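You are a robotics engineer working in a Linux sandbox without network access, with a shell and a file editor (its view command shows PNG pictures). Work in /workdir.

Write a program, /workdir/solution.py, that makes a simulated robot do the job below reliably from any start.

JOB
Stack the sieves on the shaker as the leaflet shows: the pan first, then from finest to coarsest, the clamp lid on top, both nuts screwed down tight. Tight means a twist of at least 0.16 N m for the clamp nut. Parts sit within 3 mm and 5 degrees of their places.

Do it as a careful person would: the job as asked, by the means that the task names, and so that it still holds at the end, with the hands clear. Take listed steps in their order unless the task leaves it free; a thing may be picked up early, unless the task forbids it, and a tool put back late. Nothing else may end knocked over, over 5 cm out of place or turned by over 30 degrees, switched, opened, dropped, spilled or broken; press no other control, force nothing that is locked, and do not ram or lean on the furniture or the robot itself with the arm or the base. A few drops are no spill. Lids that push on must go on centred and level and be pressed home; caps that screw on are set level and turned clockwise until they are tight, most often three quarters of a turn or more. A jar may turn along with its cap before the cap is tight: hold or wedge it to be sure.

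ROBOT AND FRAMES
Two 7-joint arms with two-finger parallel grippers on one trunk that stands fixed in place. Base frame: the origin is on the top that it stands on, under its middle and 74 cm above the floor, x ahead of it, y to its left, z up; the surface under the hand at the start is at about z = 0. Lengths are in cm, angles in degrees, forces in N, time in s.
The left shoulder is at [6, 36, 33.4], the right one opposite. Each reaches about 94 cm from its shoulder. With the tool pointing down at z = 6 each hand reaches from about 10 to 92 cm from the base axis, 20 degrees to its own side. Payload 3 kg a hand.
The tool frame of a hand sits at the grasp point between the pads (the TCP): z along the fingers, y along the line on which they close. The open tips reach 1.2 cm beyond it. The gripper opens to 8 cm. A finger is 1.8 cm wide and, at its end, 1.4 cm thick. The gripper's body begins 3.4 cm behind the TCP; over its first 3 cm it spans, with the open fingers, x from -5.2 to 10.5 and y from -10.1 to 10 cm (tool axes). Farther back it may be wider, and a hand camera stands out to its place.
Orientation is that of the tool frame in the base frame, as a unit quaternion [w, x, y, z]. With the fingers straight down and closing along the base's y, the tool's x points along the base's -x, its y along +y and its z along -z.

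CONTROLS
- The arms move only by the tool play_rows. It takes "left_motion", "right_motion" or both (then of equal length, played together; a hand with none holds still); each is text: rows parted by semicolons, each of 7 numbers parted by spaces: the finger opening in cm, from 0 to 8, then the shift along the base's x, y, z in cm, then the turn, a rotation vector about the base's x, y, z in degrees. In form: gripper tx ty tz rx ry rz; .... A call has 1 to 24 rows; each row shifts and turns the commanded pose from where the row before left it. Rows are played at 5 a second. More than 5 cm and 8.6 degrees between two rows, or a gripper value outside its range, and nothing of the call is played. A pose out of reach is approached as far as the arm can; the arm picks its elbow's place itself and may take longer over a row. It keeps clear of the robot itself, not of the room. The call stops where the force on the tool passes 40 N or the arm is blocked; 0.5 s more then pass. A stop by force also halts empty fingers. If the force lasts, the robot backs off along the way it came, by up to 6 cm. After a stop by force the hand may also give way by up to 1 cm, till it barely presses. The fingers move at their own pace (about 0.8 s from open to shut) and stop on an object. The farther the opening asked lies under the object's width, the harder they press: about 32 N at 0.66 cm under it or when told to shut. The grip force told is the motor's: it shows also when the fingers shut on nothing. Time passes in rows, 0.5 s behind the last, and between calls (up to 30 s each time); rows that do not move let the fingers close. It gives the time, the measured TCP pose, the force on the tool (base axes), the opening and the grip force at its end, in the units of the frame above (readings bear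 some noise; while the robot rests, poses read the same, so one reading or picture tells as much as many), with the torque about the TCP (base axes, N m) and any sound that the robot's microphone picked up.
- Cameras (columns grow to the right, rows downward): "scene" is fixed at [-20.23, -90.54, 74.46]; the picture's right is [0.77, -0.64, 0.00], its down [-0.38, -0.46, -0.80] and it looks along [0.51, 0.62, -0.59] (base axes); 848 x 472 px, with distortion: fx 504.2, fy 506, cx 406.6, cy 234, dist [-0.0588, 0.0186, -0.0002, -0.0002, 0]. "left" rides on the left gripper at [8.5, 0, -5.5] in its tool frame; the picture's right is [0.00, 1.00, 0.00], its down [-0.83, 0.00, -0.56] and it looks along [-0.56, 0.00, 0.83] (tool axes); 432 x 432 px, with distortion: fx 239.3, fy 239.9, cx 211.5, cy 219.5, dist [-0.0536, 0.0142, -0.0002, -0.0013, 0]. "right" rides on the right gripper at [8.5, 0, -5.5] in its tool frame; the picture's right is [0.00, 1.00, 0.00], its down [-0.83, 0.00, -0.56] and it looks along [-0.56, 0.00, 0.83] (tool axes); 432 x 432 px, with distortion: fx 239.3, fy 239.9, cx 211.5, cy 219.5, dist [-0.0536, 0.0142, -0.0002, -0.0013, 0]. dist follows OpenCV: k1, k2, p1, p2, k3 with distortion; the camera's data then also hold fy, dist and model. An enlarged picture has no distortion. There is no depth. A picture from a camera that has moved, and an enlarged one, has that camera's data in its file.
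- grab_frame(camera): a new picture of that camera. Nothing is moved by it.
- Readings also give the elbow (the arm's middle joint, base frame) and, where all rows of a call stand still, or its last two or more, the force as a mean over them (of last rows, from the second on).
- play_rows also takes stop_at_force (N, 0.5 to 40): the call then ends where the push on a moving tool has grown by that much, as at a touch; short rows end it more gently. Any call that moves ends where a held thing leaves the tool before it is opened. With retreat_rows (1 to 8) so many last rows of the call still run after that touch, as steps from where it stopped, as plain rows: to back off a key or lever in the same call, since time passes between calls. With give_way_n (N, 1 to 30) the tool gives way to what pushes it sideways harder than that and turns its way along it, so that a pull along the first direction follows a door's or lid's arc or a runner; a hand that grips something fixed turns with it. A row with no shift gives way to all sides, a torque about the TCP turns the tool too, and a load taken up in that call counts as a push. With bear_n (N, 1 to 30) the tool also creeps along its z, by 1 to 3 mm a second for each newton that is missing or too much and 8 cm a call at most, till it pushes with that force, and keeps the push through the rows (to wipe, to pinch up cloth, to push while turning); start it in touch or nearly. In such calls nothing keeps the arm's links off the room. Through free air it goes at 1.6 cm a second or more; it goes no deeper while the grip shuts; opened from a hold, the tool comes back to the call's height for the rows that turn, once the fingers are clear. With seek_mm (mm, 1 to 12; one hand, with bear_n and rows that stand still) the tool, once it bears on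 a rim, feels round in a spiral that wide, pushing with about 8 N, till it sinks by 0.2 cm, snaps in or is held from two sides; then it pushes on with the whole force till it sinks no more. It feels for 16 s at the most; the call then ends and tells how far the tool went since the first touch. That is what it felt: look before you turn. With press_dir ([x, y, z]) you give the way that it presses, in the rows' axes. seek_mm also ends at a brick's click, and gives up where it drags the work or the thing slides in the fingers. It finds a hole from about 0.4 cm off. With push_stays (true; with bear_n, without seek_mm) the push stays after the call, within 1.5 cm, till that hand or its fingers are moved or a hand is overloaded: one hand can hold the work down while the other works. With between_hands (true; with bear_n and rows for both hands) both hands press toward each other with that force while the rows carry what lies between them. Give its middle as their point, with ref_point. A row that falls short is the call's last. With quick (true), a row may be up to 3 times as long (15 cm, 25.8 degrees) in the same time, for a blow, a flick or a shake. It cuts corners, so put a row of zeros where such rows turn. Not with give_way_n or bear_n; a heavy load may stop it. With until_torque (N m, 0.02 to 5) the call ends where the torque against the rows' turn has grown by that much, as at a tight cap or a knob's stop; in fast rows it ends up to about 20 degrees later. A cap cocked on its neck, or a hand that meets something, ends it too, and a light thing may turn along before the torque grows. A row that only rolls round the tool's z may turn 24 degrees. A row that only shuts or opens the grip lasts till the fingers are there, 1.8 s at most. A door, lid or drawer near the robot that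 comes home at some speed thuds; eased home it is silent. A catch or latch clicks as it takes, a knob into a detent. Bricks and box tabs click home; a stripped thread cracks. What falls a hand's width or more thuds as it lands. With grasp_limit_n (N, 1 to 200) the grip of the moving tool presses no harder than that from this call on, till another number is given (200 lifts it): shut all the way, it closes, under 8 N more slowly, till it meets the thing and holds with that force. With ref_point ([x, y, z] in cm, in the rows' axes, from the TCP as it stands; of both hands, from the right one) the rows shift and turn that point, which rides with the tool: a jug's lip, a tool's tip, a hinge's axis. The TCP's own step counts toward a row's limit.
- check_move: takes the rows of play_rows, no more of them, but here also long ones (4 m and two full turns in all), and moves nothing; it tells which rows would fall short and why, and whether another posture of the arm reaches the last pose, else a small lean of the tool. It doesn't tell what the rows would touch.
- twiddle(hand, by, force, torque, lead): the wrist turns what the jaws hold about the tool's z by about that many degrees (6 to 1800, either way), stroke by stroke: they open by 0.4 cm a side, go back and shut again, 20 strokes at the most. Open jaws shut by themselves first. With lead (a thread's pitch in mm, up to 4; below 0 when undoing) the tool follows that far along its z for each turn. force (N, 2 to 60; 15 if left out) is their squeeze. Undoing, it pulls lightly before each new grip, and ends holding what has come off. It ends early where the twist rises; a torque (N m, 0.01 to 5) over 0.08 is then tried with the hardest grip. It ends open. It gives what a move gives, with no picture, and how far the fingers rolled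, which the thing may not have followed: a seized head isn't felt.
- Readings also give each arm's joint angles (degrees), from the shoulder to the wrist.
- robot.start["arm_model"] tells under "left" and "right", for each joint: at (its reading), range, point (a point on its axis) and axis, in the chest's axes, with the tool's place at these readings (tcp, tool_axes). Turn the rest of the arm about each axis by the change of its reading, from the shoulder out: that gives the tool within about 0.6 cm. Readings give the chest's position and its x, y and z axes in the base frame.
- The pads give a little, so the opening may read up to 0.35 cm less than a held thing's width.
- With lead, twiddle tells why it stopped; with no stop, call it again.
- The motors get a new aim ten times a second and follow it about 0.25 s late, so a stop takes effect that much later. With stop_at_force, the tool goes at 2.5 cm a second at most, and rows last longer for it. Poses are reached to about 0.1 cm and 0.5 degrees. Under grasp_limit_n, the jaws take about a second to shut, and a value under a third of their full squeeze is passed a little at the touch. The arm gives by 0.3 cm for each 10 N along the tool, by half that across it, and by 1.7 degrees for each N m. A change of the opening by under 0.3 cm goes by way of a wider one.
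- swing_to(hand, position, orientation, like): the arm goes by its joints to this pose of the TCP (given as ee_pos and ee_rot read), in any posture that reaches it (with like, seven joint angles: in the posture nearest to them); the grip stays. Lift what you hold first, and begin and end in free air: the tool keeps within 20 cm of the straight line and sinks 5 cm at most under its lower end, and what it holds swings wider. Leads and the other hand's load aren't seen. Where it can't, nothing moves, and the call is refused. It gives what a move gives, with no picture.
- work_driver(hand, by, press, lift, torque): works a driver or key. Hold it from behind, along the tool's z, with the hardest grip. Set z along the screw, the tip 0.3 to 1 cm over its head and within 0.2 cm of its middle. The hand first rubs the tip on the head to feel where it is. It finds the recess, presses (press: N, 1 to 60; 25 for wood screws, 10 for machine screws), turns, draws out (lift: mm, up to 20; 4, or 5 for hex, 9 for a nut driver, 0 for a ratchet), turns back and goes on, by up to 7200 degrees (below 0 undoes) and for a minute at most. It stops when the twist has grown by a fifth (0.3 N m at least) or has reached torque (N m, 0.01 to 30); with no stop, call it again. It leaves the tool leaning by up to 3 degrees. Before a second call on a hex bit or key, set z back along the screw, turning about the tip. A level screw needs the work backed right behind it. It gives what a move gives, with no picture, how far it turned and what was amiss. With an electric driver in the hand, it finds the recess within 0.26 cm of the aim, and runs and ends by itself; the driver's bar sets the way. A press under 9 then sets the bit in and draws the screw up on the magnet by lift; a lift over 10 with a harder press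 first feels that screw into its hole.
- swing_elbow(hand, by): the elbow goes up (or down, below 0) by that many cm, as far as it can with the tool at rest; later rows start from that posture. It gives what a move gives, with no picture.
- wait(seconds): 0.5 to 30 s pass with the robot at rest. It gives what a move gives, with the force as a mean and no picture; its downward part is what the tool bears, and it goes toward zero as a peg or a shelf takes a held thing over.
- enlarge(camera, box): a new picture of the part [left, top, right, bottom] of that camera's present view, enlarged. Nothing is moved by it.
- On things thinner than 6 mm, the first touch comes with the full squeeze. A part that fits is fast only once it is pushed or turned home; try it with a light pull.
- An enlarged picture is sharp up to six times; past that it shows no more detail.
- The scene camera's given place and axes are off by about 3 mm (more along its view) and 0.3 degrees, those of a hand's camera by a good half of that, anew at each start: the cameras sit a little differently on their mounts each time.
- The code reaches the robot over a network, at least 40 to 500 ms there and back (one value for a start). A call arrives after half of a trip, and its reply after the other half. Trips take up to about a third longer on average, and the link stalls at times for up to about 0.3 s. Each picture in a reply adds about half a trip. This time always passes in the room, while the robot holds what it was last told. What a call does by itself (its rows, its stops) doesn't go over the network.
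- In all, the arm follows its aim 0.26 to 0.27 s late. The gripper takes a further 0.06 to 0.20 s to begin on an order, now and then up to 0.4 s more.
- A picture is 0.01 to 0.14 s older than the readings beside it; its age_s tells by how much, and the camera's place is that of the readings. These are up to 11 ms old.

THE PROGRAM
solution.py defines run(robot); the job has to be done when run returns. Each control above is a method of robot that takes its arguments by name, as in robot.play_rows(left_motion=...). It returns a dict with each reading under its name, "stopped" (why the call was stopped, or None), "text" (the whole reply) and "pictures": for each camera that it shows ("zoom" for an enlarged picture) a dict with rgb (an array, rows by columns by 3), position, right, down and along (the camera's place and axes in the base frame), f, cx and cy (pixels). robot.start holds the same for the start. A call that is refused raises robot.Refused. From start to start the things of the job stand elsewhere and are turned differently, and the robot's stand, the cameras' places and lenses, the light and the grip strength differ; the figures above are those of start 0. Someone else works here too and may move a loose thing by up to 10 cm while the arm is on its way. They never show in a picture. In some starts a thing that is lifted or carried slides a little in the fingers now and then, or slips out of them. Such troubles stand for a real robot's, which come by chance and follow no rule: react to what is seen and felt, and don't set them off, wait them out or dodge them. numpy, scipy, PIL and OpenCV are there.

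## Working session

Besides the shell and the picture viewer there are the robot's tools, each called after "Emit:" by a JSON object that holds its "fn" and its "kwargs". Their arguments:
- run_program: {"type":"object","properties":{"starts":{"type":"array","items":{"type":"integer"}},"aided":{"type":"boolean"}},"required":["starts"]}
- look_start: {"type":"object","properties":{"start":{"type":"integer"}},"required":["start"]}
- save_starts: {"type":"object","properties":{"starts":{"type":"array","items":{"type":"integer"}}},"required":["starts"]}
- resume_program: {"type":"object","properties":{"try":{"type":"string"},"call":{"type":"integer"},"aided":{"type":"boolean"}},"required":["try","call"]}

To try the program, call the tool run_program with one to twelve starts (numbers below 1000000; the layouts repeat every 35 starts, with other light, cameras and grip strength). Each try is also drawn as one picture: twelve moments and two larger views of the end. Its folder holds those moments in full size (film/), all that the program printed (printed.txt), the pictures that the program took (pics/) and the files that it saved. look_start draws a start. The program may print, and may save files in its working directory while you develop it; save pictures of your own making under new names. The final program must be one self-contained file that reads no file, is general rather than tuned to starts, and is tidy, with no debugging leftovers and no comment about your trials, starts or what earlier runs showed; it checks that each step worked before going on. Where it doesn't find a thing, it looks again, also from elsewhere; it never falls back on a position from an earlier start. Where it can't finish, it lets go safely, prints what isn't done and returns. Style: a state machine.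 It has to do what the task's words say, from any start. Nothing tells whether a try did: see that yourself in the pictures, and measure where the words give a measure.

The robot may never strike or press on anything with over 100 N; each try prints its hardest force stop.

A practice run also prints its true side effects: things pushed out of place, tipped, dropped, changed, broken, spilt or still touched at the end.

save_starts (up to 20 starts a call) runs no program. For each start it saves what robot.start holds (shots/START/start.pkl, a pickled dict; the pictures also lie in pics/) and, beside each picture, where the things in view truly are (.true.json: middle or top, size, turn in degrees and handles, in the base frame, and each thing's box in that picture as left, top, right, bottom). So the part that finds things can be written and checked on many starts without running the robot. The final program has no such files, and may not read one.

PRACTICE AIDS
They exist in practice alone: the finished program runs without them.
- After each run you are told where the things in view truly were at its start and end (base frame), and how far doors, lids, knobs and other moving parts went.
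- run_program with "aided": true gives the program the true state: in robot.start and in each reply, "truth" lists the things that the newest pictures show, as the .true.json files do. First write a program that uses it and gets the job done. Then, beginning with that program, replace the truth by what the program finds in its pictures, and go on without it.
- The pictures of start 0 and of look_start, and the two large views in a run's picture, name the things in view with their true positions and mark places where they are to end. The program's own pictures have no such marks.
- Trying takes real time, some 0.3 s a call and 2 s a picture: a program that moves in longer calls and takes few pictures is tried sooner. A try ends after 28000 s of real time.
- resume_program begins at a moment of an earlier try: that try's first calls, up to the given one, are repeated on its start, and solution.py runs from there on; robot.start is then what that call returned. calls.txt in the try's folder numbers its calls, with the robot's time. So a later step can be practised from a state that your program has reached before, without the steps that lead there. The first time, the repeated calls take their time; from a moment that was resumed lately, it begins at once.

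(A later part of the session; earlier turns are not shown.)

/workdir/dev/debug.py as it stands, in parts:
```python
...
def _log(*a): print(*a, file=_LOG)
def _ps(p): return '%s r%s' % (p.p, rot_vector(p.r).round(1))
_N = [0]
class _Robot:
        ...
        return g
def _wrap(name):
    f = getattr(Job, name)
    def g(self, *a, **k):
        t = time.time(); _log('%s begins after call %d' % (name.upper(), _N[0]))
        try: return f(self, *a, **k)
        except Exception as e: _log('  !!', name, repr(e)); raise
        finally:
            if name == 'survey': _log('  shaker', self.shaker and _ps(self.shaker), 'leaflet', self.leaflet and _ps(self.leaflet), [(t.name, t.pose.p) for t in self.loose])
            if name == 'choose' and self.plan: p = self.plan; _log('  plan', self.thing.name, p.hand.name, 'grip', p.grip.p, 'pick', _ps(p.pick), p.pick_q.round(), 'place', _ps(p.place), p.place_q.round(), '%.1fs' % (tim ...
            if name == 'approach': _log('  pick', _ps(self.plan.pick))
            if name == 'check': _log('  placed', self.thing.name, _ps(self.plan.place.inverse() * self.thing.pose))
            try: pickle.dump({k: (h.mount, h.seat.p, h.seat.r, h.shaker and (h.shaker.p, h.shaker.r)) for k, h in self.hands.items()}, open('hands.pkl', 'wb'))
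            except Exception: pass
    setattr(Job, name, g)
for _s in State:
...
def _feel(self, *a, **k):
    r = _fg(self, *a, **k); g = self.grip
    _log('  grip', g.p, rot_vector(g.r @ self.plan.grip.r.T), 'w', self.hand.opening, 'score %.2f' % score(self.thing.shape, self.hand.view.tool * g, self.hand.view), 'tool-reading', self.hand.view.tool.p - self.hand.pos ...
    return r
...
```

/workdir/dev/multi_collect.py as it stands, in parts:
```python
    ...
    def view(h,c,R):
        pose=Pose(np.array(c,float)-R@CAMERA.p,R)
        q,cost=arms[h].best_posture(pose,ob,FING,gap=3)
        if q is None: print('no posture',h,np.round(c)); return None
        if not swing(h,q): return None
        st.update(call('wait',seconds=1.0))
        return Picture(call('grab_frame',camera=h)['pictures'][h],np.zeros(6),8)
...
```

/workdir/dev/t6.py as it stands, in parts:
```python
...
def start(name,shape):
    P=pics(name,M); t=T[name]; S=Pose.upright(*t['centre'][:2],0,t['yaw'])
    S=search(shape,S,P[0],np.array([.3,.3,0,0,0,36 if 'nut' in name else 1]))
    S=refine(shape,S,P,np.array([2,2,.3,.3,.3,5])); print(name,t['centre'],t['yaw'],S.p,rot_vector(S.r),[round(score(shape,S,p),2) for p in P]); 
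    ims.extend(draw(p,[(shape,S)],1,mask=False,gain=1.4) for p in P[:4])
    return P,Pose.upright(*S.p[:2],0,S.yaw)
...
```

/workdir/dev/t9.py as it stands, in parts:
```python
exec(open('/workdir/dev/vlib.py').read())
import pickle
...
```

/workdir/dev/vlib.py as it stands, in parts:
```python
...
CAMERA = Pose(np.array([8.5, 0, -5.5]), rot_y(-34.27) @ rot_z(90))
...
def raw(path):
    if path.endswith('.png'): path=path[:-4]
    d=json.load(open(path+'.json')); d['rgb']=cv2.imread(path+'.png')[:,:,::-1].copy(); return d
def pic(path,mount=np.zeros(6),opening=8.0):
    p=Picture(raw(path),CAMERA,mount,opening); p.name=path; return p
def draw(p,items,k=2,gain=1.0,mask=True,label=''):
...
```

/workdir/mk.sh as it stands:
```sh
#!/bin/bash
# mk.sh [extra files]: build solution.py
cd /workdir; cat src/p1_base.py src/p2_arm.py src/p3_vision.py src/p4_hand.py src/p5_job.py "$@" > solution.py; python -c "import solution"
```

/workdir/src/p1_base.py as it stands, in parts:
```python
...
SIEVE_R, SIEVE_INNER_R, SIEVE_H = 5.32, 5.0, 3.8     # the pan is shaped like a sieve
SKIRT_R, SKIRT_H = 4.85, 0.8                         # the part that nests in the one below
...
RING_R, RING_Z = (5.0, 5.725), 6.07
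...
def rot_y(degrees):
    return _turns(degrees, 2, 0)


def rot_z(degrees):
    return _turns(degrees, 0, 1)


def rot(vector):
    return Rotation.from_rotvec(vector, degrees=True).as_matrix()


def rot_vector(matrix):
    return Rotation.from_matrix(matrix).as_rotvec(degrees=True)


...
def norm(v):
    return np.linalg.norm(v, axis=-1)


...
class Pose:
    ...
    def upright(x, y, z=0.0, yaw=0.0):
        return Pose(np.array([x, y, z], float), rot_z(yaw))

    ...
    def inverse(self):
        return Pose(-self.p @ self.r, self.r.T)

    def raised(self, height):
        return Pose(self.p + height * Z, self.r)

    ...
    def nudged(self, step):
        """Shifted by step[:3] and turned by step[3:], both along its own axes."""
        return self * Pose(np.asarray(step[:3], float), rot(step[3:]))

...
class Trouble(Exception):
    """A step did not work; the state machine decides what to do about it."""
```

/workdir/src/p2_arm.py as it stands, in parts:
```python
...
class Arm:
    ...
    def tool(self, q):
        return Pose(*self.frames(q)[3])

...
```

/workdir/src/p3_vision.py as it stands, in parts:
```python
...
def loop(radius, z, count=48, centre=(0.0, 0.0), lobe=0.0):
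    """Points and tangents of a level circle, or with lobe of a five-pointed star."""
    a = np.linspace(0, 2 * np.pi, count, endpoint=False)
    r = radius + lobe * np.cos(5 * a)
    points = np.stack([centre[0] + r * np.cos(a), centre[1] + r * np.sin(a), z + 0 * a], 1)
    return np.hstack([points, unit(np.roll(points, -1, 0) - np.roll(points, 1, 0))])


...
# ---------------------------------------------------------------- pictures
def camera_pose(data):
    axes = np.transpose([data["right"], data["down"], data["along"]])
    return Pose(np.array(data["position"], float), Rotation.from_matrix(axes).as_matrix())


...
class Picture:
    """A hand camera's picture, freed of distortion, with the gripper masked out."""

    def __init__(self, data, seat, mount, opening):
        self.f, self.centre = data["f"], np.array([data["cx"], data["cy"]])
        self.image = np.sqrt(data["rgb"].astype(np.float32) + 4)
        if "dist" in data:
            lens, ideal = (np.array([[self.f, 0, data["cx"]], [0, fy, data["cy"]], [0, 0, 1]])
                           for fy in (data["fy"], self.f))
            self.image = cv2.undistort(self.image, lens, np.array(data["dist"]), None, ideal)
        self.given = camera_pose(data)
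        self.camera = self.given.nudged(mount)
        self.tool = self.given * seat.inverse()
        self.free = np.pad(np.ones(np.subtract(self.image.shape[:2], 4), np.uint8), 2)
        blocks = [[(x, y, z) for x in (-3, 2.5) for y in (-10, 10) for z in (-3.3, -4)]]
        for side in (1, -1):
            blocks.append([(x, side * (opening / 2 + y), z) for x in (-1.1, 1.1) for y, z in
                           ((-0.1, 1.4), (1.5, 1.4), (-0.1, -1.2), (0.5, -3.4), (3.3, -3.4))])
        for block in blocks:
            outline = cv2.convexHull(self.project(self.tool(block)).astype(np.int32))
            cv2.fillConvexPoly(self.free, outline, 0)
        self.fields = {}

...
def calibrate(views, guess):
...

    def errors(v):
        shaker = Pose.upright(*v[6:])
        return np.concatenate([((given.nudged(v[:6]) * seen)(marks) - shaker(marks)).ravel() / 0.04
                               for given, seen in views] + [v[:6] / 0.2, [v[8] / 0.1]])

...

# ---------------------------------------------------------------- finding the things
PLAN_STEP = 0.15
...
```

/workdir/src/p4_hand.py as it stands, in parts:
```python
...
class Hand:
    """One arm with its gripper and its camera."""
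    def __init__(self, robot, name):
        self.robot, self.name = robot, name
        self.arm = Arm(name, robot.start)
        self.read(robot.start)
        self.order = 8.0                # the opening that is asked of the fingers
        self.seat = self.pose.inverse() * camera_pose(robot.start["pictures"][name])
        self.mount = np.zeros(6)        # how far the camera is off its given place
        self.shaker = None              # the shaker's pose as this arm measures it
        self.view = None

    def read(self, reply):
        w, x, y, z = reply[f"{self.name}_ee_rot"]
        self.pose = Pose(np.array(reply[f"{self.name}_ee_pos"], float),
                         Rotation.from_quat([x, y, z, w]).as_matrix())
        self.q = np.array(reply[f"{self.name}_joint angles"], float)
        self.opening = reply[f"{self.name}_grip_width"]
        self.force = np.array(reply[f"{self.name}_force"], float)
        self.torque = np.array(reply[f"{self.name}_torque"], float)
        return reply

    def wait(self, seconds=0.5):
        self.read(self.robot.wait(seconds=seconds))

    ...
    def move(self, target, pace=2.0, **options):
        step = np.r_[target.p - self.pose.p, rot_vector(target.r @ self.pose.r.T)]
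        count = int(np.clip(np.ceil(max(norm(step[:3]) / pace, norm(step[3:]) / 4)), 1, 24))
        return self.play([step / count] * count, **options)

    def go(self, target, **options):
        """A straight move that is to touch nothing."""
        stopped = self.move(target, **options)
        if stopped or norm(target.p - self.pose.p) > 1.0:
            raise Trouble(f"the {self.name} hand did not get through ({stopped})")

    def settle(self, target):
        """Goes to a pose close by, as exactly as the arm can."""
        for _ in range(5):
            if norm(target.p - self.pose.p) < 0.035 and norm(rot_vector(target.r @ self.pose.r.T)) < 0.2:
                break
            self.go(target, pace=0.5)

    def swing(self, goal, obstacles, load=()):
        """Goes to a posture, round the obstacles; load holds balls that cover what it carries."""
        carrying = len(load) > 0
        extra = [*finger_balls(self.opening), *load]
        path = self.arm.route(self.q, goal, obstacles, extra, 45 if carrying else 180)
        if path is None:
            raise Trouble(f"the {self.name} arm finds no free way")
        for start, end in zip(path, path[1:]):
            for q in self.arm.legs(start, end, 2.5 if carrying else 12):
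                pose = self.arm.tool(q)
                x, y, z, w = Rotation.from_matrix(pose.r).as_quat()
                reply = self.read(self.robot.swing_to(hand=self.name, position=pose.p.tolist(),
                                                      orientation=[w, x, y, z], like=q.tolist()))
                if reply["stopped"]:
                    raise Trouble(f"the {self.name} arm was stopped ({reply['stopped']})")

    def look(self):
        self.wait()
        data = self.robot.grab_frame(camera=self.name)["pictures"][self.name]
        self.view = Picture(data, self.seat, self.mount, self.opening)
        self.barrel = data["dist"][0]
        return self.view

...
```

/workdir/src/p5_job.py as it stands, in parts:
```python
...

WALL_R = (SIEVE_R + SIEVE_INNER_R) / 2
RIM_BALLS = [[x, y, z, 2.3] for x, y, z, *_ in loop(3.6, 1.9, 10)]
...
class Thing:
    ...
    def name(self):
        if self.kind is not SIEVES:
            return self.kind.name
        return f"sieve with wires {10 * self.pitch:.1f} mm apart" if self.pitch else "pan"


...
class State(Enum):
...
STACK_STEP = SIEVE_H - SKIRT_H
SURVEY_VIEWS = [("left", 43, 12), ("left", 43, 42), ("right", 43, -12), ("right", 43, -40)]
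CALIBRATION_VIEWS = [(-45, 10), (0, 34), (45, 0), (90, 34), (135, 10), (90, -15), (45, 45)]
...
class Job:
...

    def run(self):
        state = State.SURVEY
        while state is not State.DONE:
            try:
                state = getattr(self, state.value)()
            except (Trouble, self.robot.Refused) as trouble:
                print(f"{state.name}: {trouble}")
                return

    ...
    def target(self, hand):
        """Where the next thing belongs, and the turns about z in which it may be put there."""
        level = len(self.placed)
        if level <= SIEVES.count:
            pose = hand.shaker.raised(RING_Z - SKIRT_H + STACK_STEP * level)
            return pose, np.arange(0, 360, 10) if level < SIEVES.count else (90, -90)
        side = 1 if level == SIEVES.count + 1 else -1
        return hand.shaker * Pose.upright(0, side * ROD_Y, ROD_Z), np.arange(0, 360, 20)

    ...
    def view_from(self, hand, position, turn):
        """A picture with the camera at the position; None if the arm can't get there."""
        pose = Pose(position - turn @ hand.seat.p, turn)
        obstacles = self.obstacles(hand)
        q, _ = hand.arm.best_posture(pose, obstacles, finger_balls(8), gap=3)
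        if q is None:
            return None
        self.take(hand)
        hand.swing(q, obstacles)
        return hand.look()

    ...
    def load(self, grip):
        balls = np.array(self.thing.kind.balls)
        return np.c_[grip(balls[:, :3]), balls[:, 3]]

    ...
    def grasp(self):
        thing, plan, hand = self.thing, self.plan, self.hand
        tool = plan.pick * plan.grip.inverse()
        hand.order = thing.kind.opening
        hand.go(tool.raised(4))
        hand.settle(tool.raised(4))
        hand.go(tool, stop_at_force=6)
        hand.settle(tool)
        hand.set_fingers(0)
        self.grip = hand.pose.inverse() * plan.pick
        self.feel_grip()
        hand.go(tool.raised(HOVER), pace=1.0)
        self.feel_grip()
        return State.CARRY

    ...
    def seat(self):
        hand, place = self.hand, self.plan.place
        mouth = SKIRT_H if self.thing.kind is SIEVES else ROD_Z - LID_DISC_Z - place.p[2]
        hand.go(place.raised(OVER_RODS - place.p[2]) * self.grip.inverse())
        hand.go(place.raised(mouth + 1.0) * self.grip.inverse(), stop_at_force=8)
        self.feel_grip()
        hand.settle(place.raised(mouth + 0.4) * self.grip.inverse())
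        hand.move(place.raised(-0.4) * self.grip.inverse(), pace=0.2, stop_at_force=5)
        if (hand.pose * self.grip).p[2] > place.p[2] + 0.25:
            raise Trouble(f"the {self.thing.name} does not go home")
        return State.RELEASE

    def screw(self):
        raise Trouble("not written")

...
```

```bash
cd /workdir && grep -v "swing_to" runs/015_start3/log.txt | cut -c1-420
```

```text
SURVEY begins after call 0
  shaker [34.88 14.86 -0.11] r[0.  0.  0.1] leaflet [57.  14.8  0. ] r[0. 0. 0.] [('pan', array([18.67, -3.29, -0.16])), ('sieve with wires 1.6 mm apart', array([17.14, 52.01, -0.12])), ('sieve with wires 11.0 mm apart', array([48.74,  6.76, -0.01])), ('sieve with wires 5.7 mm apart', array([22.1 , 29.72, -0.19])), ('sieve with wires 3.1 mm apart', array([ 38.01, -24.79,  -0.1 ])), ('lid', array([42.49, 41.87, -0.24]
CALIBRATE begins after call 23
  calibration 5 [-0.17  0.05 -0.2  -0.08 -0.1  -0.08] [35.06 15.04  0.02] r[ 0.   0.  -0.2] 0.024
  calibration 5 [ 0.07  0.18 -0.14  0.02  0.04 -0.02] [35.   14.93  0.08] r[0. 0. 0.] 0.024
CHOOSE begins after call 86
  plan pan left grip [ 0.   -5.16  2.9 ] pick [18.67 -3.29 -0.16] r[  0.   0. -90.] [ 57.   5.   9. 151.  -2.  24. -23.] place [35.   14.93  5.35] r[  -0.   -0. -100.] [ 31. -22.   2. 147.   1.  55. -68.] 0.9s
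APPROACH begins after call 86
  pick [18.77 -3.12  0.1 ] r[  0.   0. -90.]
GRASP begins after call 90
   #91 92s play_rows l  p[23.83, -2.97, 7.02] F[-0.2, -0.3, -0.5] T[0.01, -0.01, 0.02] w2.95 q[58, 14, 7, 150, -6, 16, -20] 
   #92 92s play_rows l  p[24.02, -3.2, 7.01] F[-0.7, -0.1, 0.5] T[0.0, 0.0, 0.02] w2.95 q[58, 14, 7, 150, -6, 16, -20] 
   #93 93s play_rows l  p[24.02, -3.19, 7.0] F[-0.4, 0.5, -1.0] T[0.0, 0.01, -0.01] w2.95 q[57, 14, 7, 150, -6, 17, -21] 
   #94 94s play_rows l  p[23.84, -3.15, 7.0] F[0.2, -0.2, -1.1] T[0.0, 0.01, 0.02] w2.95 q[57, 14, 7, 150, -6, 17, -20] 
   #95 95s play_rows l  p[23.92, -3.05, 7.0] F[0.1, -0.2, -0.3] T[-0.03, 0.01, 0.0] w2.95 q[57, 14, 7, 150, -5, 16, -21] 
   #96 96s play_rows l  p[23.98, -3.15, 6.97] F[-0.1, -0.1, 0.1] T[-0.02, -0.02, 0.01] w2.95 q[57, 14, 7, 150, -6, 17, -20] 
   #97 98s play_rows l {'stop_at_force': 6} p[23.83, -3.08, 3.12] F[0.5, -0.4, 0.1] T[0.01, -0.01, 0.02] w2.95 q[59, 21, 5, 148, -9, 11, -18] 
   #98 99s play_rows l  p[24.01, -3.17, 3.0] F[1.1, 0.3, 0.0] T[0.0, 0.0, -0.01] w2.95 q[59, 21, 4, 148, -9, 10, -18] 
   #99 99s play_rows l  p[23.86, -3.02, 3.02] F[0.0, -0.4, 0.3] T[-0.02, 0.01, -0.02] w2.95 q[58, 21, 6, 148, -8, 11, -19] 
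   #100 100s play_rows l  p[24.05, -3.15, 3.01] F[-0.4, 0.2, 0.7] T[0.01, 0.03, 0.03] w2.95 q[59, 21, 5, 148, -9, 11, -18] 
   #101 101s play_rows l  p[23.84, -3.15, 2.89] F[0.6, 0.6, -0.3] T[-0.01, 0.04, 0.0] w2.95 q[60, 21, 4, 148, -9, 10, -18] 
   #102 102s play_rows l  p[23.97, -3.11, 3.04] F[0.2, 0.7, 0.2] T[0.03, -0.01, -0.01] w2.95 q[59, 21, 5, 148, -9, 11, -18] 
   #103 104s play_rows l  p[23.97, -3.12, 3.03] F[-0.3, 0.0, 0.5] T[0.02, 0.09, 0.04] w0.41 q[59, 21, 5, 148, -9, 11, -18] 
  grip [ 0.15 -5.16  2.85] [-0.18 -0.14  0.16] w 0.41 score 0.90 tool-reading [ 0.03 -0.08 -0.04]
   #106 107s play_rows l  p[23.83, -3.13, 11.94] F[-0.8, -0.7, -1.9] T[0.0, -0.09, 0.01] w0.41 q[55, 5, 10, 151, -2, 25, -23] 
  grip [ 0.16 -5.16  2.86] [-0.22 -0.19  0.11] w 0.41 score 0.78 tool-reading [ 0.04 -0.08 -0.04]
CARRY begins after call 108
  grip [ 0.16 -5.15  2.87] [-0.4  -0.15  0.14] w 0.41 score 0.71 tool-reading [ 0.04 -0.09 -0.02]
SEAT begins after call 113
   #114 117s play_rows l  p[40.01, 14.1, 29.8] F[0.3, 0.1, -1.2] T[-0.03, -0.06, 0.0] w0.41 q[31, -22, 2, 147, 1, 56, -68] 
   #115 126s play_rows l {'stop_at_force': 8} p[40.03, 13.59, 9.96] F[0.4, 1.0, -1.7] T[-0.01, -0.05, -0.02] w0.41 q[30, 6, 3, 154, 0, 20, -67] 
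  grip [ 0.16 -5.14  2.89] [-0.51 -0.04  0.16] w 0.41 score 0.81 tool-reading [ 0.07 -0.1  -0.03]
   #118 128s play_rows l  p[40.2, 14.02, 9.37] F[-0.7, 0.5, -2.0] T[-0.01, -0.06, -0.01] w0.41 q[30, 7, 2, 154, -1, 20, -66] 
   #119 129s play_rows l  p[40.05, 13.91, 9.46] F[-0.1, 1.7, -0.7] T[-0.05, -0.06, 0.04] w0.41 q[30, 6, 3, 155, 0, 19, -67] 
   #120 130s play_rows l  p[40.05, 13.94, 9.41] F[-0.2, -0.1, -1.4] T[-0.01, -0.06, 0.02] w0.41 q[30, 6, 3, 155, 0, 19, -67] 
   #121 131s play_rows l  p[40.06, 13.93, 9.37] F[-0.1, -0.4, -1.8] T[-0.02, -0.05, 0.02] w0.41 q[30, 7, 2, 155, -1, 20, -66] 
   #122 131s play_rows l  p[40.07, 13.93, 9.44] F[0.3, 0.1, -0.6] T[0.0, -0.06, -0.01] w0.41 q[30, 6, 2, 155, -1, 20, -66] 
   #123 133s play_rows l {'stop_at_force': 5} p[40.09, 13.88, 9.09] F[0.7, -0.5, -1.3] T[0.01, -0.05, 0.02] w0.41 q[30, 7, 2, 154, -1, 19, -66] ["stopped in row 4 (left hand): the force on the tool changed by as much as was asked; the commanded pose now lies on the row's line, as far along as the tool got"]
  !! seat Trouble('the pan does not go home')
```

```bash
cd /workdir && cat > dev/x1.py <<'E'
def run(robot):
    h=Hand(robot,'left') if 'left' in robot.start.get('pictures',{}) else None
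E
cat > dev/x1.py <<'E'
import pickle
def mkhand(robot,name,order):
    s=pickle.load(open('/workdir/shots/3/start.pkl','rb')) if False else None
def run(robot):
    np.set_printoptions(suppress=True,precision=2,linewidth=200)
    def P(r): return np.array(r['left_ee_pos'])
    def play(d,n=1,z=0,**k):
        rows=['0 %.4f %.4f %.4f 0 0 0'%tuple(np.array(d)/n)]*n+['0 0 0 0 0 0 0']*z
        return robot.play_rows(left_motion=';'.join(rows),**k)
    r=robot.wait(seconds=.5); p0=P(r); o=[]
    for i in range(8): r=robot.wait(seconds=.5); o.append(P(r)-p0)
    print('wait',*o); p0=P(r)
    for tag,n,z in(('1row',1,0),('1row+3still',1,3),('4rows',4,0)):
      for ax in(0,1):
        o=[]
        for s in(.05,.05,.05,.05,-.05,-.05,-.05,-.05,.1,-.1,.2,-.2):
            d=np.eye(3)[ax]*s; r=play(d,n,z); o.append('%+.2f:%s'%(s,(P(r)-p0)[:2])); 
        print(tag,ax,*o)
    for k in({},{'stop_at_force':5}):
        o=[]
        for i in range(4):
            for s in(1,-1):
                r=play([0,0,s*1.0],5,**k); o.append((P(r)-p0))
        print('z',k,*o)
E
./mk.sh dev/x1.py; grep -n "" runs/015_start3/calls.txt | sed -n 113,119p
```

```text
113:113 115.6 s grab_frame
114:114 117.4 s play_rows
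115:115 125.9 s play_rows
116:116 127.0 s wait
117:117 127.0 s grab_frame
118:118 128.2 s play_rows
119:119 129.0 s play_rows
```

Emit:
{"fn": "resume_program", "kwargs": {"try": "015_start3", "call": 117}}

```text
start 3: the program ran to its end; ended at 247 s after 97 calls; force stops 0; side effects: sieve pan is still touched; picture: runs/016_start3/film.png
truly, at the start (base frame, cm): sieve pan middle [18.8, -3.1, 1.9], turned -27.0 degrees; finest sieve middle [17.3, 52.0, 1.9], turned -67.0 degrees; fine sieve middle [38.1, -24.6, 1.9], turned -44.0 degrees; coarse sieve middle [22.3, 29.8, 1.9], turned -177.0 degrees; coarsest sieve middle [48.8, 6.9, 1.9], turned 166.0 degrees; clamp lid middle [42.6, 41.8, 2.1], turned -73.0 degrees; clamp nut middle [44.0, -9.7, 1.0], turned -82.0 degrees; clamp nut middle [33.9, -10.0, 1.0], turned -27.0 degrees; leaflet middle [66.7, 15.0, 13.3], turned -90.0 degrees
truly, at the end (base frame, cm): sieve pan middle [35.1, 14.7, 9.0], turned -38.0 degrees; finest sieve middle [17.3, 52.0, 1.9], turned -67.0 degrees; fine sieve middle [38.1, -24.6, 1.9], turned -44.0 degrees; coarse sieve middle [22.3, 29.8, 1.9], turned -177.0 degrees; coarsest sieve middle [48.8, 6.9, 1.9], turned 166.0 degrees; clamp nut middle [44.0, -9.7, 1.0], turned -82.0 degrees; clamp nut middle [33.9, -10.0, 1.0], turned -27.0 degrees; leaflet middle [66.7, 15.0, 13.3], turned -90.0 degrees
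wait [0. 0. 0.] [0. 0. 0.] [0. 0. 0.] [0. 0. 0.] [0. 0. 0.] [0. 0. 0.] [0. 0. 0.] [0. 0. 0.]
1row 0 +0.05:[ 0.17 -0.04] +0.05:[0.27 0.04] +0.05:[0.32 0.12] +0.05:[0.31 0.11] -0.05:[0.35 0.27] -0.05:[0.27 0.34] -0.05:[0.18 0.29] -0.05:[0.19 0.29] +0.10:[0.19 0.29] -0.10:[0.12 0.23] +0.20:[0.36 0.27] -0.20:[0.13 0.21]
1row 1 +0.05:[0.12 0.23] +0.05:[0.12 0.23] +0.05:[0.2 0.3] +0.05:[0.17 0.49] -0.05:[0.13 0.41] -0.05:[0.18 0.35] -0.05:[0.21 0.26] -0.05:[0.14 0.2 ] +0.10:[0.17 0.36] -0.10:[0.15 0.22] +0.20:[0.18 0.49] -0.20:[0.21 0.33]
1row+3still 0 +0.05:[0.28 0.26] +0.05:[0.28 0.26] +0.05:[0.34 0.19] +0.05:[0.4 0.1] -0.05:[0.35 0.2 ] -0.05:[0.35 0.2 ] -0.05:[0.21 0.23] -0.05:[0.21 0.23] +0.10:[0.21 0.23] -0.10:[0.13 0.3 ] +0.20:[0.45 0.27] -0.20:[0.15 0.23]
1row+3still 1 +0.05:[0.22 0.31] +0.05:[0.19 0.38] +0.05:[0.19 0.38] +0.05:[0.19 0.38] -0.05:[0.19 0.38] -0.05:[0.18 0.38] -0.05:[0.1  0.33] -0.05:[0.15 0.26] +0.10:[0.18 0.4 ] -0.10:[0.17 0.25] +0.20:[0.18 0.42] -0.20:[0.15 0.27]
4rows 0 +0.05:[0.08 0.18] +0.05:[0.21 0.2 ] +0.05:[0.37 0.17] +0.05:[0.3  0.26] -0.05:[0.21 0.22] -0.05:[0.22 0.22] -0.05:[0.24 0.23] -0.05:[0.24 0.23] +0.10:[0.33 0.13] -0.10:[0.22 0.22] +0.20:[0.31 0.3 ] -0.20:[0.13 0.27]
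4rows 1 +0.05:[0.09 0.26] +0.05:[0.21 0.27] +0.05:[0.18 0.31] +0.05:[0.18 0.47] -0.05:[0.14 0.36] -0.05:[0.22 0.28] -0.05:[0.13 0.22] -0.05:[0.19 0.15] +0.10:[0.23 0.34] -0.10:[0.11 0.16] +0.20:[0.07 0.37] -0.20:[0.16 0.29]
z {} [0.15 0.16 0.87] [ 0.06  0.1  -0.1 ] [-0.03  0.22  0.92] [ 0.09  0.17 -0.03] [0.2  0.27 0.94] [ 0.14  0.19 -0.08] [0.14 0.29 0.9 ] [ 0.14  0.15 -0.04]
z {'stop_at_force': 5} [0.2  0.17 0.95] [0.23 0.16 0.03] [0.04 0.25 0.9 ] [ 0.05  0.24 -0.06] [0.2  0.24 0.86] [ 0.12  0.22 -0.07] [0.13 0.21 0.99] [ 0.14  0.22 -0.03]
```

```bash
cd /workdir && cat > dev/x2.py <<'E'
CAM0=Pose(np.array([8.5, 0, -5.5]), rot_y(-34.27) @ rot_z(90))
_look=Hand.look
def look(self):
    p=_look(self); t=p.given*CAM0.inverse(); d=t.p-self.pose.p
    _log('  OFF',self.name[0],'pos',self.pose.p.round(),'yaw %.0f'%self.pose.yaw,'base',d,'tool',d@self.pose.r,'rot',rot_vector(t.r@self.pose.r.T),'fk',self.arm.tool(self.q).p-t.p); return p
Hand.look=look
Job.choose=lambda self: State.DONE
E
./mk.sh dev/debug.py dev/x2.py; rm -f log.txt
```

```text
(no output)
```

Emit:
{"fn": "run_program", "kwargs": {"starts": [3,6]}}

```text
start 3: the program ran to its end; ended at 81 s after 86 calls; force stops 0; side effects: none; picture: runs/017_start3/film.png
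truly, at the start (base frame, cm): sieve pan middle [18.8, -3.1, 1.9], turned -27.0 degrees; finest sieve middle [17.3, 52.0, 1.9], turned -67.0 degrees; fine sieve middle [38.1, -24.6, 1.9], turned -44.0 degrees; coarse sieve middle [22.3, 29.8, 1.9], turned -177.0 degrees; coarsest sieve middle [48.8, 6.9, 1.9], turned 166.0 degrees; clamp lid middle [42.6, 41.8, 2.1], turned -73.0 degrees; clamp nut middle [44.0, -9.7, 1.0], turned -82.0 degrees; clamp nut middle [33.9, -10.0, 1.0], turned -27.0 degrees; leaflet middle [66.7, 15.0, 13.3], turned -90.0 degrees
truly, at the end (base frame, cm): sieve pan middle [18.8, -3.1, 1.9], turned -27.0 degrees; finest sieve middle [17.3, 52.0, 1.9], turned -67.0 degrees; fine sieve middle [38.1, -24.6, 1.9], turned -44.0 degrees; coarse sieve middle [22.3, 29.8, 1.9], turned -177.0 degrees; coarsest sieve middle [48.8, 6.9, 1.9], turned 166.0 degrees; clamp lid middle [42.6, 41.8, 2.1], turned -73.0 degrees; clamp nut middle [44.0, -9.7, 1.0], turned -82.0 degrees; clamp nut middle [33.9, -10.0, 1.0], turned -27.0 degrees; leaflet middle [66.7, 15.0, 13.3], turned -90.0 degrees

start 6: the program ran to its end; ended at 129 s after 88 calls; force stops 0; side effects: none; picture: runs/017_start6/film.png
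truly, at the start (base frame, cm): sieve pan middle [16.0, 2.9, 1.9], turned -48.0 degrees; fine sieve middle [31.9, -27.6, 1.9], turned -121.0 degrees; coarse sieve middle [27.7, 43.8, 1.9], turned 56.0 degrees; coarsest sieve middle [14.6, -17.4, 1.9], turned -145.0 degrees; clamp lid middle [49.5, 47.6, 2.1], turned -89.0 degrees; clamp nut middle [31.1, -15.3, 1.0], turned 46.0 degrees; clamp nut middle [52.5, -17.5, 1.0], turned -167.0 degrees; leaflet middle [52.6, 9.7, 13.3], turned -84.0 degrees
truly, at the end (base frame, cm): sieve pan middle [16.0, 2.9, 1.9], turned -48.0 degrees; finest sieve middle [22.6, 60.1, 1.9], turned -28.0 degrees; fine sieve middle [31.9, -27.6, 1.9], turned -121.0 degrees; coarse sieve middle [27.7, 43.8, 1.9], turned 56.0 degrees; coarsest sieve middle [14.6, -17.4, 1.9], turned -145.0 degrees; clamp lid middle [49.5, 47.6, 2.1], turned -89.0 degrees; clamp nut middle [31.1, -15.3, 1.0], turned 46.0 degrees; clamp nut middle [52.5, -17.5, 1.0], turned -167.0 degrees; leaflet middle [52.6, 9.7, 13.3], turned -84.0 degrees
```

```bash
cd /workdir && for d in runs/017*; do grep -E "OFF|calibration" $d/log.txt | sort -s -k1,2 | cut -c1-200; done
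```

```text
  OFF l pos [48. 12. 46.] yaw -180 base [-0.04 -0.1   0.03] tool [ 0.05 -0.1  -0.  ] rot [ 0.   -0.01 -0.06] fk [ 0.05  0.09 -0.07]
  OFF l pos [48. 42. 46.] yaw 180 base [-0.03 -0.06  0.04] tool [ 0.04 -0.06 -0.02] rot [ 0.07 -0.01 -0.14] fk [ 0.02  0.08 -0.02]
  OFF l pos [32. 12. 40.] yaw -135 base [-0.02 -0.08  0.04] tool [ 0.07 -0.04 -0.03] rot [-0.06  0.03 -0.  ] fk [ 0.03  0.05 -0.04]
  OFF l pos [45. 15. 39.] yaw 180 base [-0.04 -0.06  0.03] tool [ 0.05 -0.06  0.  ] rot [ 0.06 -0.03 -0.07] fk [ 0.    0.07 -0.01]
  OFF l pos [28. 21. 39.] yaw 135 base [-0.03 -0.06  0.04] tool [-0.02 -0.07 -0.04] rot [ 0.08  0.05 -0.01] fk [0.04 0.04 0.  ]
  OFF l pos [35.  5. 39.] yaw 90 base [-0.01 -0.03  0.03] tool [-0.01 -0.01 -0.04] rot [ 0.06 -0.05 -0.14] fk [-0.01 -0.01  0.  ]
  OFF l pos [38. 17. 40.] yaw 45 base [-0.01 -0.04  0.02] tool [-0.04  0.02 -0.03] rot [ 0.12 -0.1  -0.02] fk [ 0.01  0.03 -0.  ]
  OFF r pos [ 48. -12.  46.] yaw -180 base [0.02 0.05 0.  ] tool [-0.02  0.05 -0.01] rot [ 0.04  0.02 -0.08] fk [-0.06 -0.05  0.02]
  OFF r pos [32. 17. 40.] yaw 135 base [0.01 0.07 0.03] tool [ 0.05  0.06 -0.02] rot [-0.03  0.08 -0.12] fk [-0.04 -0.06  0.04]
  OFF r pos [45. 15. 39.] yaw 180 base [0.02 0.07 0.05] tool [ 0.01  0.07 -0.05] rot [ 0.01  0.01 -0.03] fk [-0.04 -0.06  0.  ]
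  OFF r pos [28.  8. 39.] yaw -135 base [0.   0.05 0.02] tool [-0.04  0.03 -0.02] rot [ 0.04 -0.07 -0.06] fk [-0.02 -0.05 -0.02]
  OFF r pos [38. 12. 40.] yaw -45 base [ 0.06  0.05 -0.02] tool [ 0.01 -0.08  0.02] rot [-0.   -0.06 -0.04] fk [ 0.   -0.08 -0.01]
  OFF r pos [35. -2. 36.] yaw -90 base [ 0.05  0.05 -0.03] tool [-0.04 -0.05  0.04] rot [-0.06 -0.06 -0.06] fk [-0.07 -0.07 -0.03]
  calibration 5 [-0.17  0.06 -0.17 -0.07 -0.08 -0.15] [35.06 15.06 -0.  ] r[ 0.   0.  -0.1] 0.021
  calibration 5 [ 0.06  0.17 -0.11  0.04  0.05 -0.05] [35.01 14.93  0.06] r[0. 0. 0.] 0.022
  OFF l pos [48. 12. 46.] yaw -180 base [-0.08  0.05  0.02] tool [0.08 0.05 0.02] rot [0.16 0.03 0.1 ] fk [ 0.12 -0.04 -0.06]
  OFF l pos [48. 42. 46.] yaw 180 base [-0.09  0.05  0.02] tool [0.09 0.05 0.02] rot [0.15 0.02 0.06] fk [ 0.13 -0.04 -0.04]
  OFF l pos [28. 17. 40.] yaw -135 base [-0.07  0.02  0.03] tool [ 0.04  0.07 -0.02] rot [0.03 0.06 0.14] fk [ 0.13 -0.03 -0.01]
  OFF l pos [40. 20. 39.] yaw -180 base [-0.09  0.05  0.05] tool [0.1  0.05 0.01] rot [0.13 0.04 0.05] fk [ 0.1  -0.06 -0.05]
  OFF l pos [23. 27. 39.] yaw 135 base [-0.06  0.05  0.04] tool [ 0.08 -0.01 -0.04] rot [ 0.12 -0.03  0.09] fk [ 0.08 -0.08 -0.06]
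  OFF l pos [30. 10. 39.] yaw 90 base [-0.05  0.08  0.05] tool [ 0.1  -0.05  0.  ] rot [ 0.17 -0.06  0.07] fk [ 0.02 -0.1  -0.08]
  OFF l pos [33. 23. 40.] yaw 45 base [-0.06  0.03  0.04] tool [-0.01 -0.07 -0.04] rot [ 0.21 -0.04  0.1 ] fk [ 0.07 -0.03 -0.05]
  OFF r pos [ 48. -12.  46.] yaw -180 base [ 0.05 -0.01  0.05] tool [-0.02 -0.01 -0.07] rot [0.1  0.07 0.07] fk [-0.04  0.01 -0.04]
  OFF r pos [27. 23. 40.] yaw 135 base [0.06 0.02 0.  ] tool [-0.02  0.06 -0.01] rot [0.11 0.07 0.03] fk [ 0.02 -0.01  0.03]
  OFF r pos [40. 20. 39.] yaw 180 base [ 0.07 -0.03  0.03] tool [-0.04 -0.03 -0.06] rot [0.2  0.04 0.02] fk [-0.02  0.01 -0.02]
  OFF r pos [23. 13. 39.] yaw -135 base [ 0.06 -0.05  0.01] tool [-0.01 -0.08 -0.  ] rot [ 0.13 -0.02  0.03] fk [-0.07  0.02 -0.06]
  OFF r pos [33. 17. 40.] yaw -45 base [ 0.08 -0.05 -0.01] tool [ 0.09 -0.02  0.03] rot [ 0.05 -0.05  0.01] fk [-0.08  0.02  0.02]
  OFF r pos [30.  3. 36.] yaw -90 base [ 0.08 -0.03  0.02] tool [ 0.02 -0.08 -0.03] rot [ 0.09 -0.    0.09] fk [-0.08  0.07 -0.  ]
  calibration 5 [ 0.   -0.04 -0.05 -0.06 -0.22  0.21] [30.09 20.02  0.01] r[ 0.  0. -0.] 0.037
  calibration 5 [ 0.21 -0.1  -0.2   0.01 -0.15 -0.04] [29.93 20.09  0.09] r[ 0.  0. -0.] 0.032
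```

```bash
cd /workdir && python - <<'E'
s=open('src/p3_vision.py').read()
s=s.replace('def __init__(self, data, seat, mount, opening):','def __init__(self, data, mount, opening):')
s=s.replace('self.given * seat.inverse()','self.given * CAMERA.inverse()')
s=s.replace('''def camera_pose(data):
    axes = np.transpose([data["right"], data["down"], data["along"]])
    return Pose(np.array(data["position"], float), Rotation.from_matrix(axes).as_matrix())
''','''CAMERA = Pose(np.array([8.5, 0, -5.5]), rot_y(-34.27) @ rot_z(90))    # in the tool's frame
''')
s=s.replace('''        self.given = camera_pose(data)
''','''        axes = np.transpose([data["right"], data["down"], data["along"]])
        self.given = Pose(np.array(data["position"], float), Rotation.from_matrix(axes).as_matrix())
''')
a=s.index('    def errors(v):'); b=s.index('# ---------------------------------------------------------------- finding the things')
s=s[:a]+'''    guess = Pose.upright(*guess.p[:2], 0, guess.yaw)

    def errors(v):
        shaker = guess.nudged(v[6:])
        return np.concatenate([((given.nudged(v[:6]) * seen)(marks) - shaker(marks)).ravel() / 0.04
                               for given, seen in views] + [v[:6] / 0.2, v[8:11] / 0.15])

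    fit = least_squares(errors, np.zeros(12), loss="soft_l1")
    return fit.x[:6], guess.nudged(fit.x[6:]), 0.04 * np.sqrt(np.mean(fit.fun ** 2))


'''+s[b:]
open('src/p3_vision.py','w').write(s)
s=open('dev/vlib.py').read()
s=s.replace("Picture(raw(path),CAMERA,mount,opening)","Picture(raw(path),mount,opening)")
open('dev/vlib.py','w').write(s)
s=open('src/p4_hand.py').read()
s=s.replace('''        self.read(robot.start)
        self.order = 8.0                # the opening that is asked of the fingers
        self.seat = self.pose.inverse() * camera_pose(robot.start["pictures"][name])
''','''        self.order = 8.0                # the opening that is asked of the fingers
        self.drift = np.zeros(3), np.eye(3)     # from the readings' frame to the pictures'
''').replace('''        self.view = None

''','''        self.view = None
        self.read(robot.start)

    @property
    def pose(self):
        return Pose(self.reading.p + self.drift[0], self.drift[1] @ self.reading.r)

''',1).replace('''        self.pose = Pose(np.array(reply[f"{self.name}_ee_pos"], float),
                         Rotation''','''        self.reading = Pose(np.array(reply[f"{self.name}_ee_pos"], float),
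                            Rotation''').replace('self.seat, self.mount','self.mount')
s=s.replace('''        self.barrel = ''','''        self.drift = self.view.tool.p - self.reading.p, self.view.tool.r @ self.reading.r.T
        self.barrel = ''')
a=s.index('    def settle'); b=s.index('    def swing')
s=s[:a]+'''    def settle(self, target, tolerance=0.05):
        """Goes to a pose close by as exactly as the joints' friction allows."""
        for share in (1.0, *[0.6] * 7):
            shift, turn = target.p - self.pose.p, rot_vector(target.r @ self.pose.r.T)
            if norm(shift * [1, 1, 0.5]) < tolerance and norm(turn) < 5 * tolerance:
                break
            self.go(Pose(self.pose.p + share * shift, rot(share * turn) @ self.pose.r), pace=0.5)

'''+s[b:]
open('src/p4_hand.py','w').write(s)
s=open('src/p5_job.py').read()
s=s.replace('hand.seat','CAMERA')
s=s.replace('WALL_R = (SIEVE_R + SIEVE_INNER_R) / 2','WALL_R = 5.12                # where flat pads on either side of the wall have their middle')
s=s.replace('pose = hand.shaker.raised(RING_Z - SKIRT_H + STACK_STEP * level)','pose = hand.shaker * Pose.upright(0, 0, RING_Z - SKIRT_H + STACK_STEP * level)')
s=s.replace('''        hand.settle(tool.raised(4))
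        hand.go(tool, stop_at_force=6)
        hand.settle(tool)
''','''        hand.settle(tool.raised(4), 0.2)
        hand.go(tool, stop_at_force=6)
        hand.settle(tool, 0.08)
''')
a=s.index('        hand.settle(place.raised(mouth + 0.4)'); b=s.index('    def screw')
s=s[:a]+'''        for aside in PROBES:
            aim = place * Pose.upright(*aside)
            hand.settle(aim.raised(mouth + 0.25) * self.grip.inverse())
            hand.move(aim.raised(mouth - 0.6) * self.grip.inverse(), pace=0.2, stop_at_force=5)
            if (hand.pose * self.grip).p[2] < place.p[2] + mouth - 0.3:
                break
        else:
            raise Trouble(f"the {self.thing.name} does not go in")
        for force in (5, 10):
            hand.move(place.raised(-0.4) * self.grip.inverse(), pace=0.3, stop_at_force=force)
            if (hand.pose * self.grip).p[2] < place.p[2] + 0.2:
                return State.RELEASE
        raise Trouble(f"the {self.thing.name} does not go home")

'''+s[b:]
s=s.replace('''SURVEY_VIEWS =''','''PROBES = np.vstack([np.zeros((2, 2)), loop(0.1, 0, 5)[:, :2], loop(0.2, 0, 8)[:, :2]])
SURVEY_VIEWS =''')
s=s.replace('''    def run(self):
        state = State.SURVEY
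''','''    def run(self, state=State.SURVEY):
''')
open('src/p5_job.py','w').write(s)
s=open('dev/debug.py').read()
a=s.index("            try: pickle.dump("); b=s.index("    setattr(Job, name, g)")
s=s[:a]+s[b:]
s=s.replace("t = time.time(); _log('%s begins after call %d' % (name.upper(), _N[0]))","t = time.time(); _log('%s begins after call %d' % (name.upper(), _N[0])); _save(self, name)")
s=s.replace("def _wrap(name):",'''import io, base64, zlib
class _P(pickle.Pickler):
    def persistent_id(s, o):
        if isinstance(o, _Robot): return 'robot'
        if isinstance(o, Picture): return 'none'
        if isinstance(o, (type, Kind, Shape)):
            for k, v in globals().items():
                if v is o and not k.startswith('_'): return k
def _save(job, name):
    b = io.BytesIO(); _P(b).dump((job, name, _N[0])); open('st_%04d_%s.pkl' % (_N[0], name), 'wb').write(b.getvalue())
def _restore(data, robot):
    class U(pickle.Unpickler):
        def persistent_load(s, k): return robot if k == 'robot' else None if k == 'none' else globals()[k]
    job, name, _N[0] = U(io.BytesIO(data)).load(); return job, name
def _wrap(name):''')
s=s.replace('''def run(robot):
    Job(_Robot(robot)).run()''','''_RESUME = None
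def run(robot):
    if _RESUME:
        job, name = _restore(base64.b64decode(_RESUME), _Robot(robot)); return _resumed(job, State(name))
    Job(_Robot(robot)).run()
def _resumed(job, state): job.run(state)''')
s=s.replace(", 'tool-reading', self.hand.view.tool.p - self.hand.pose.p","")
s=s.replace("def _ps(p)","def _ps3(p): return '%s r%s' % (p.p.round(2), rot_vector(p.r).round(2))\ndef _ps(p)")
s+='''
_mv = Hand.move
def _move(self, target, *a, **k):
    r = _mv(self, target, *a, **k); _log('        err', self.pose.p - target.p, rot_vector(self.pose.r @ target.r.T)); return r
Hand.move = _move
'''
open('dev/debug.py','w').write(s)
E
cat > res.sh <<'E'
#!/bin/bash
# res.sh statefile [extra files]
cd /workdir; f=$1; shift; python -c "
import base64,sys; print('_RESUME = %r' % base64.b64encode(open('$f','rb').read()).decode())" > /tmp/res.py; ./mk.sh dev/debug.py /tmp/res.py "$@"; rm -f log.txt
E
cat > lg.sh <<'E'
#!/bin/bash
# lg.sh logfile : compact view
grep -v "swing_to.*\] $" $1 | sed -e 's/play_rows //; s/stopped in row/STOP row/; s/the force on the tool changed by as much as was asked.*/force/; s/(left hand)//; s/(right hand)//; s/stop_at_force/F/; s/, /,/g; s/  */ /g' | awk '/^ err/{printf " %s",$0; next}{printf "\n%s",$0}' | cut -c1-${2:-260}; echo
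E
chmod +x res.sh lg.sh; ./mk.sh dev/debug.py; rm -f log.txt
```

```text
(no output)
```

Emit:
{"fn": "run_program", "kwargs": {"starts": [3]}}

```text
start 3: the program ran to its end; ended at 244 s after 202 calls; force stops 0; side effects: none; picture: runs/018_start3/film.png
truly, at the start (base frame, cm): sieve pan middle [18.8, -3.1, 1.9], turned -27.0 degrees; finest sieve middle [17.3, 52.0, 1.9], turned -67.0 degrees; fine sieve middle [38.1, -24.6, 1.9], turned -44.0 degrees; coarse sieve middle [22.3, 29.8, 1.9], turned -177.0 degrees; coarsest sieve middle [48.8, 6.9, 1.9], turned 166.0 degrees; clamp lid middle [42.6, 41.8, 2.1], turned -73.0 degrees; clamp nut middle [44.0, -9.7, 1.0], turned -82.0 degrees; clamp nut middle [33.9, -10.0, 1.0], turned -27.0 degrees; leaflet middle [66.7, 15.0, 13.3], turned -90.0 degrees
truly, at the end (base frame, cm): sieve pan middle [35.0, 14.9, 7.2], turned -40.0 degrees; finest sieve middle [35.0, 15.0, 10.2], turned -78.0 degrees; fine sieve middle [35.0, 15.1, 13.2], turned -79.0 degrees; coarse sieve middle [22.3, 29.8, 1.9], turned -177.0 degrees; coarsest sieve middle [48.8, 6.9, 1.9], turned 166.0 degrees; clamp lid middle [42.6, 41.8, 2.1], turned -73.0 degrees; clamp nut middle [44.0, -9.7, 1.0], turned -82.0 degrees; clamp nut middle [33.9, -10.0, 1.0], turned -27.0 degrees
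APPROACH: it found no way there; nothing moved
```

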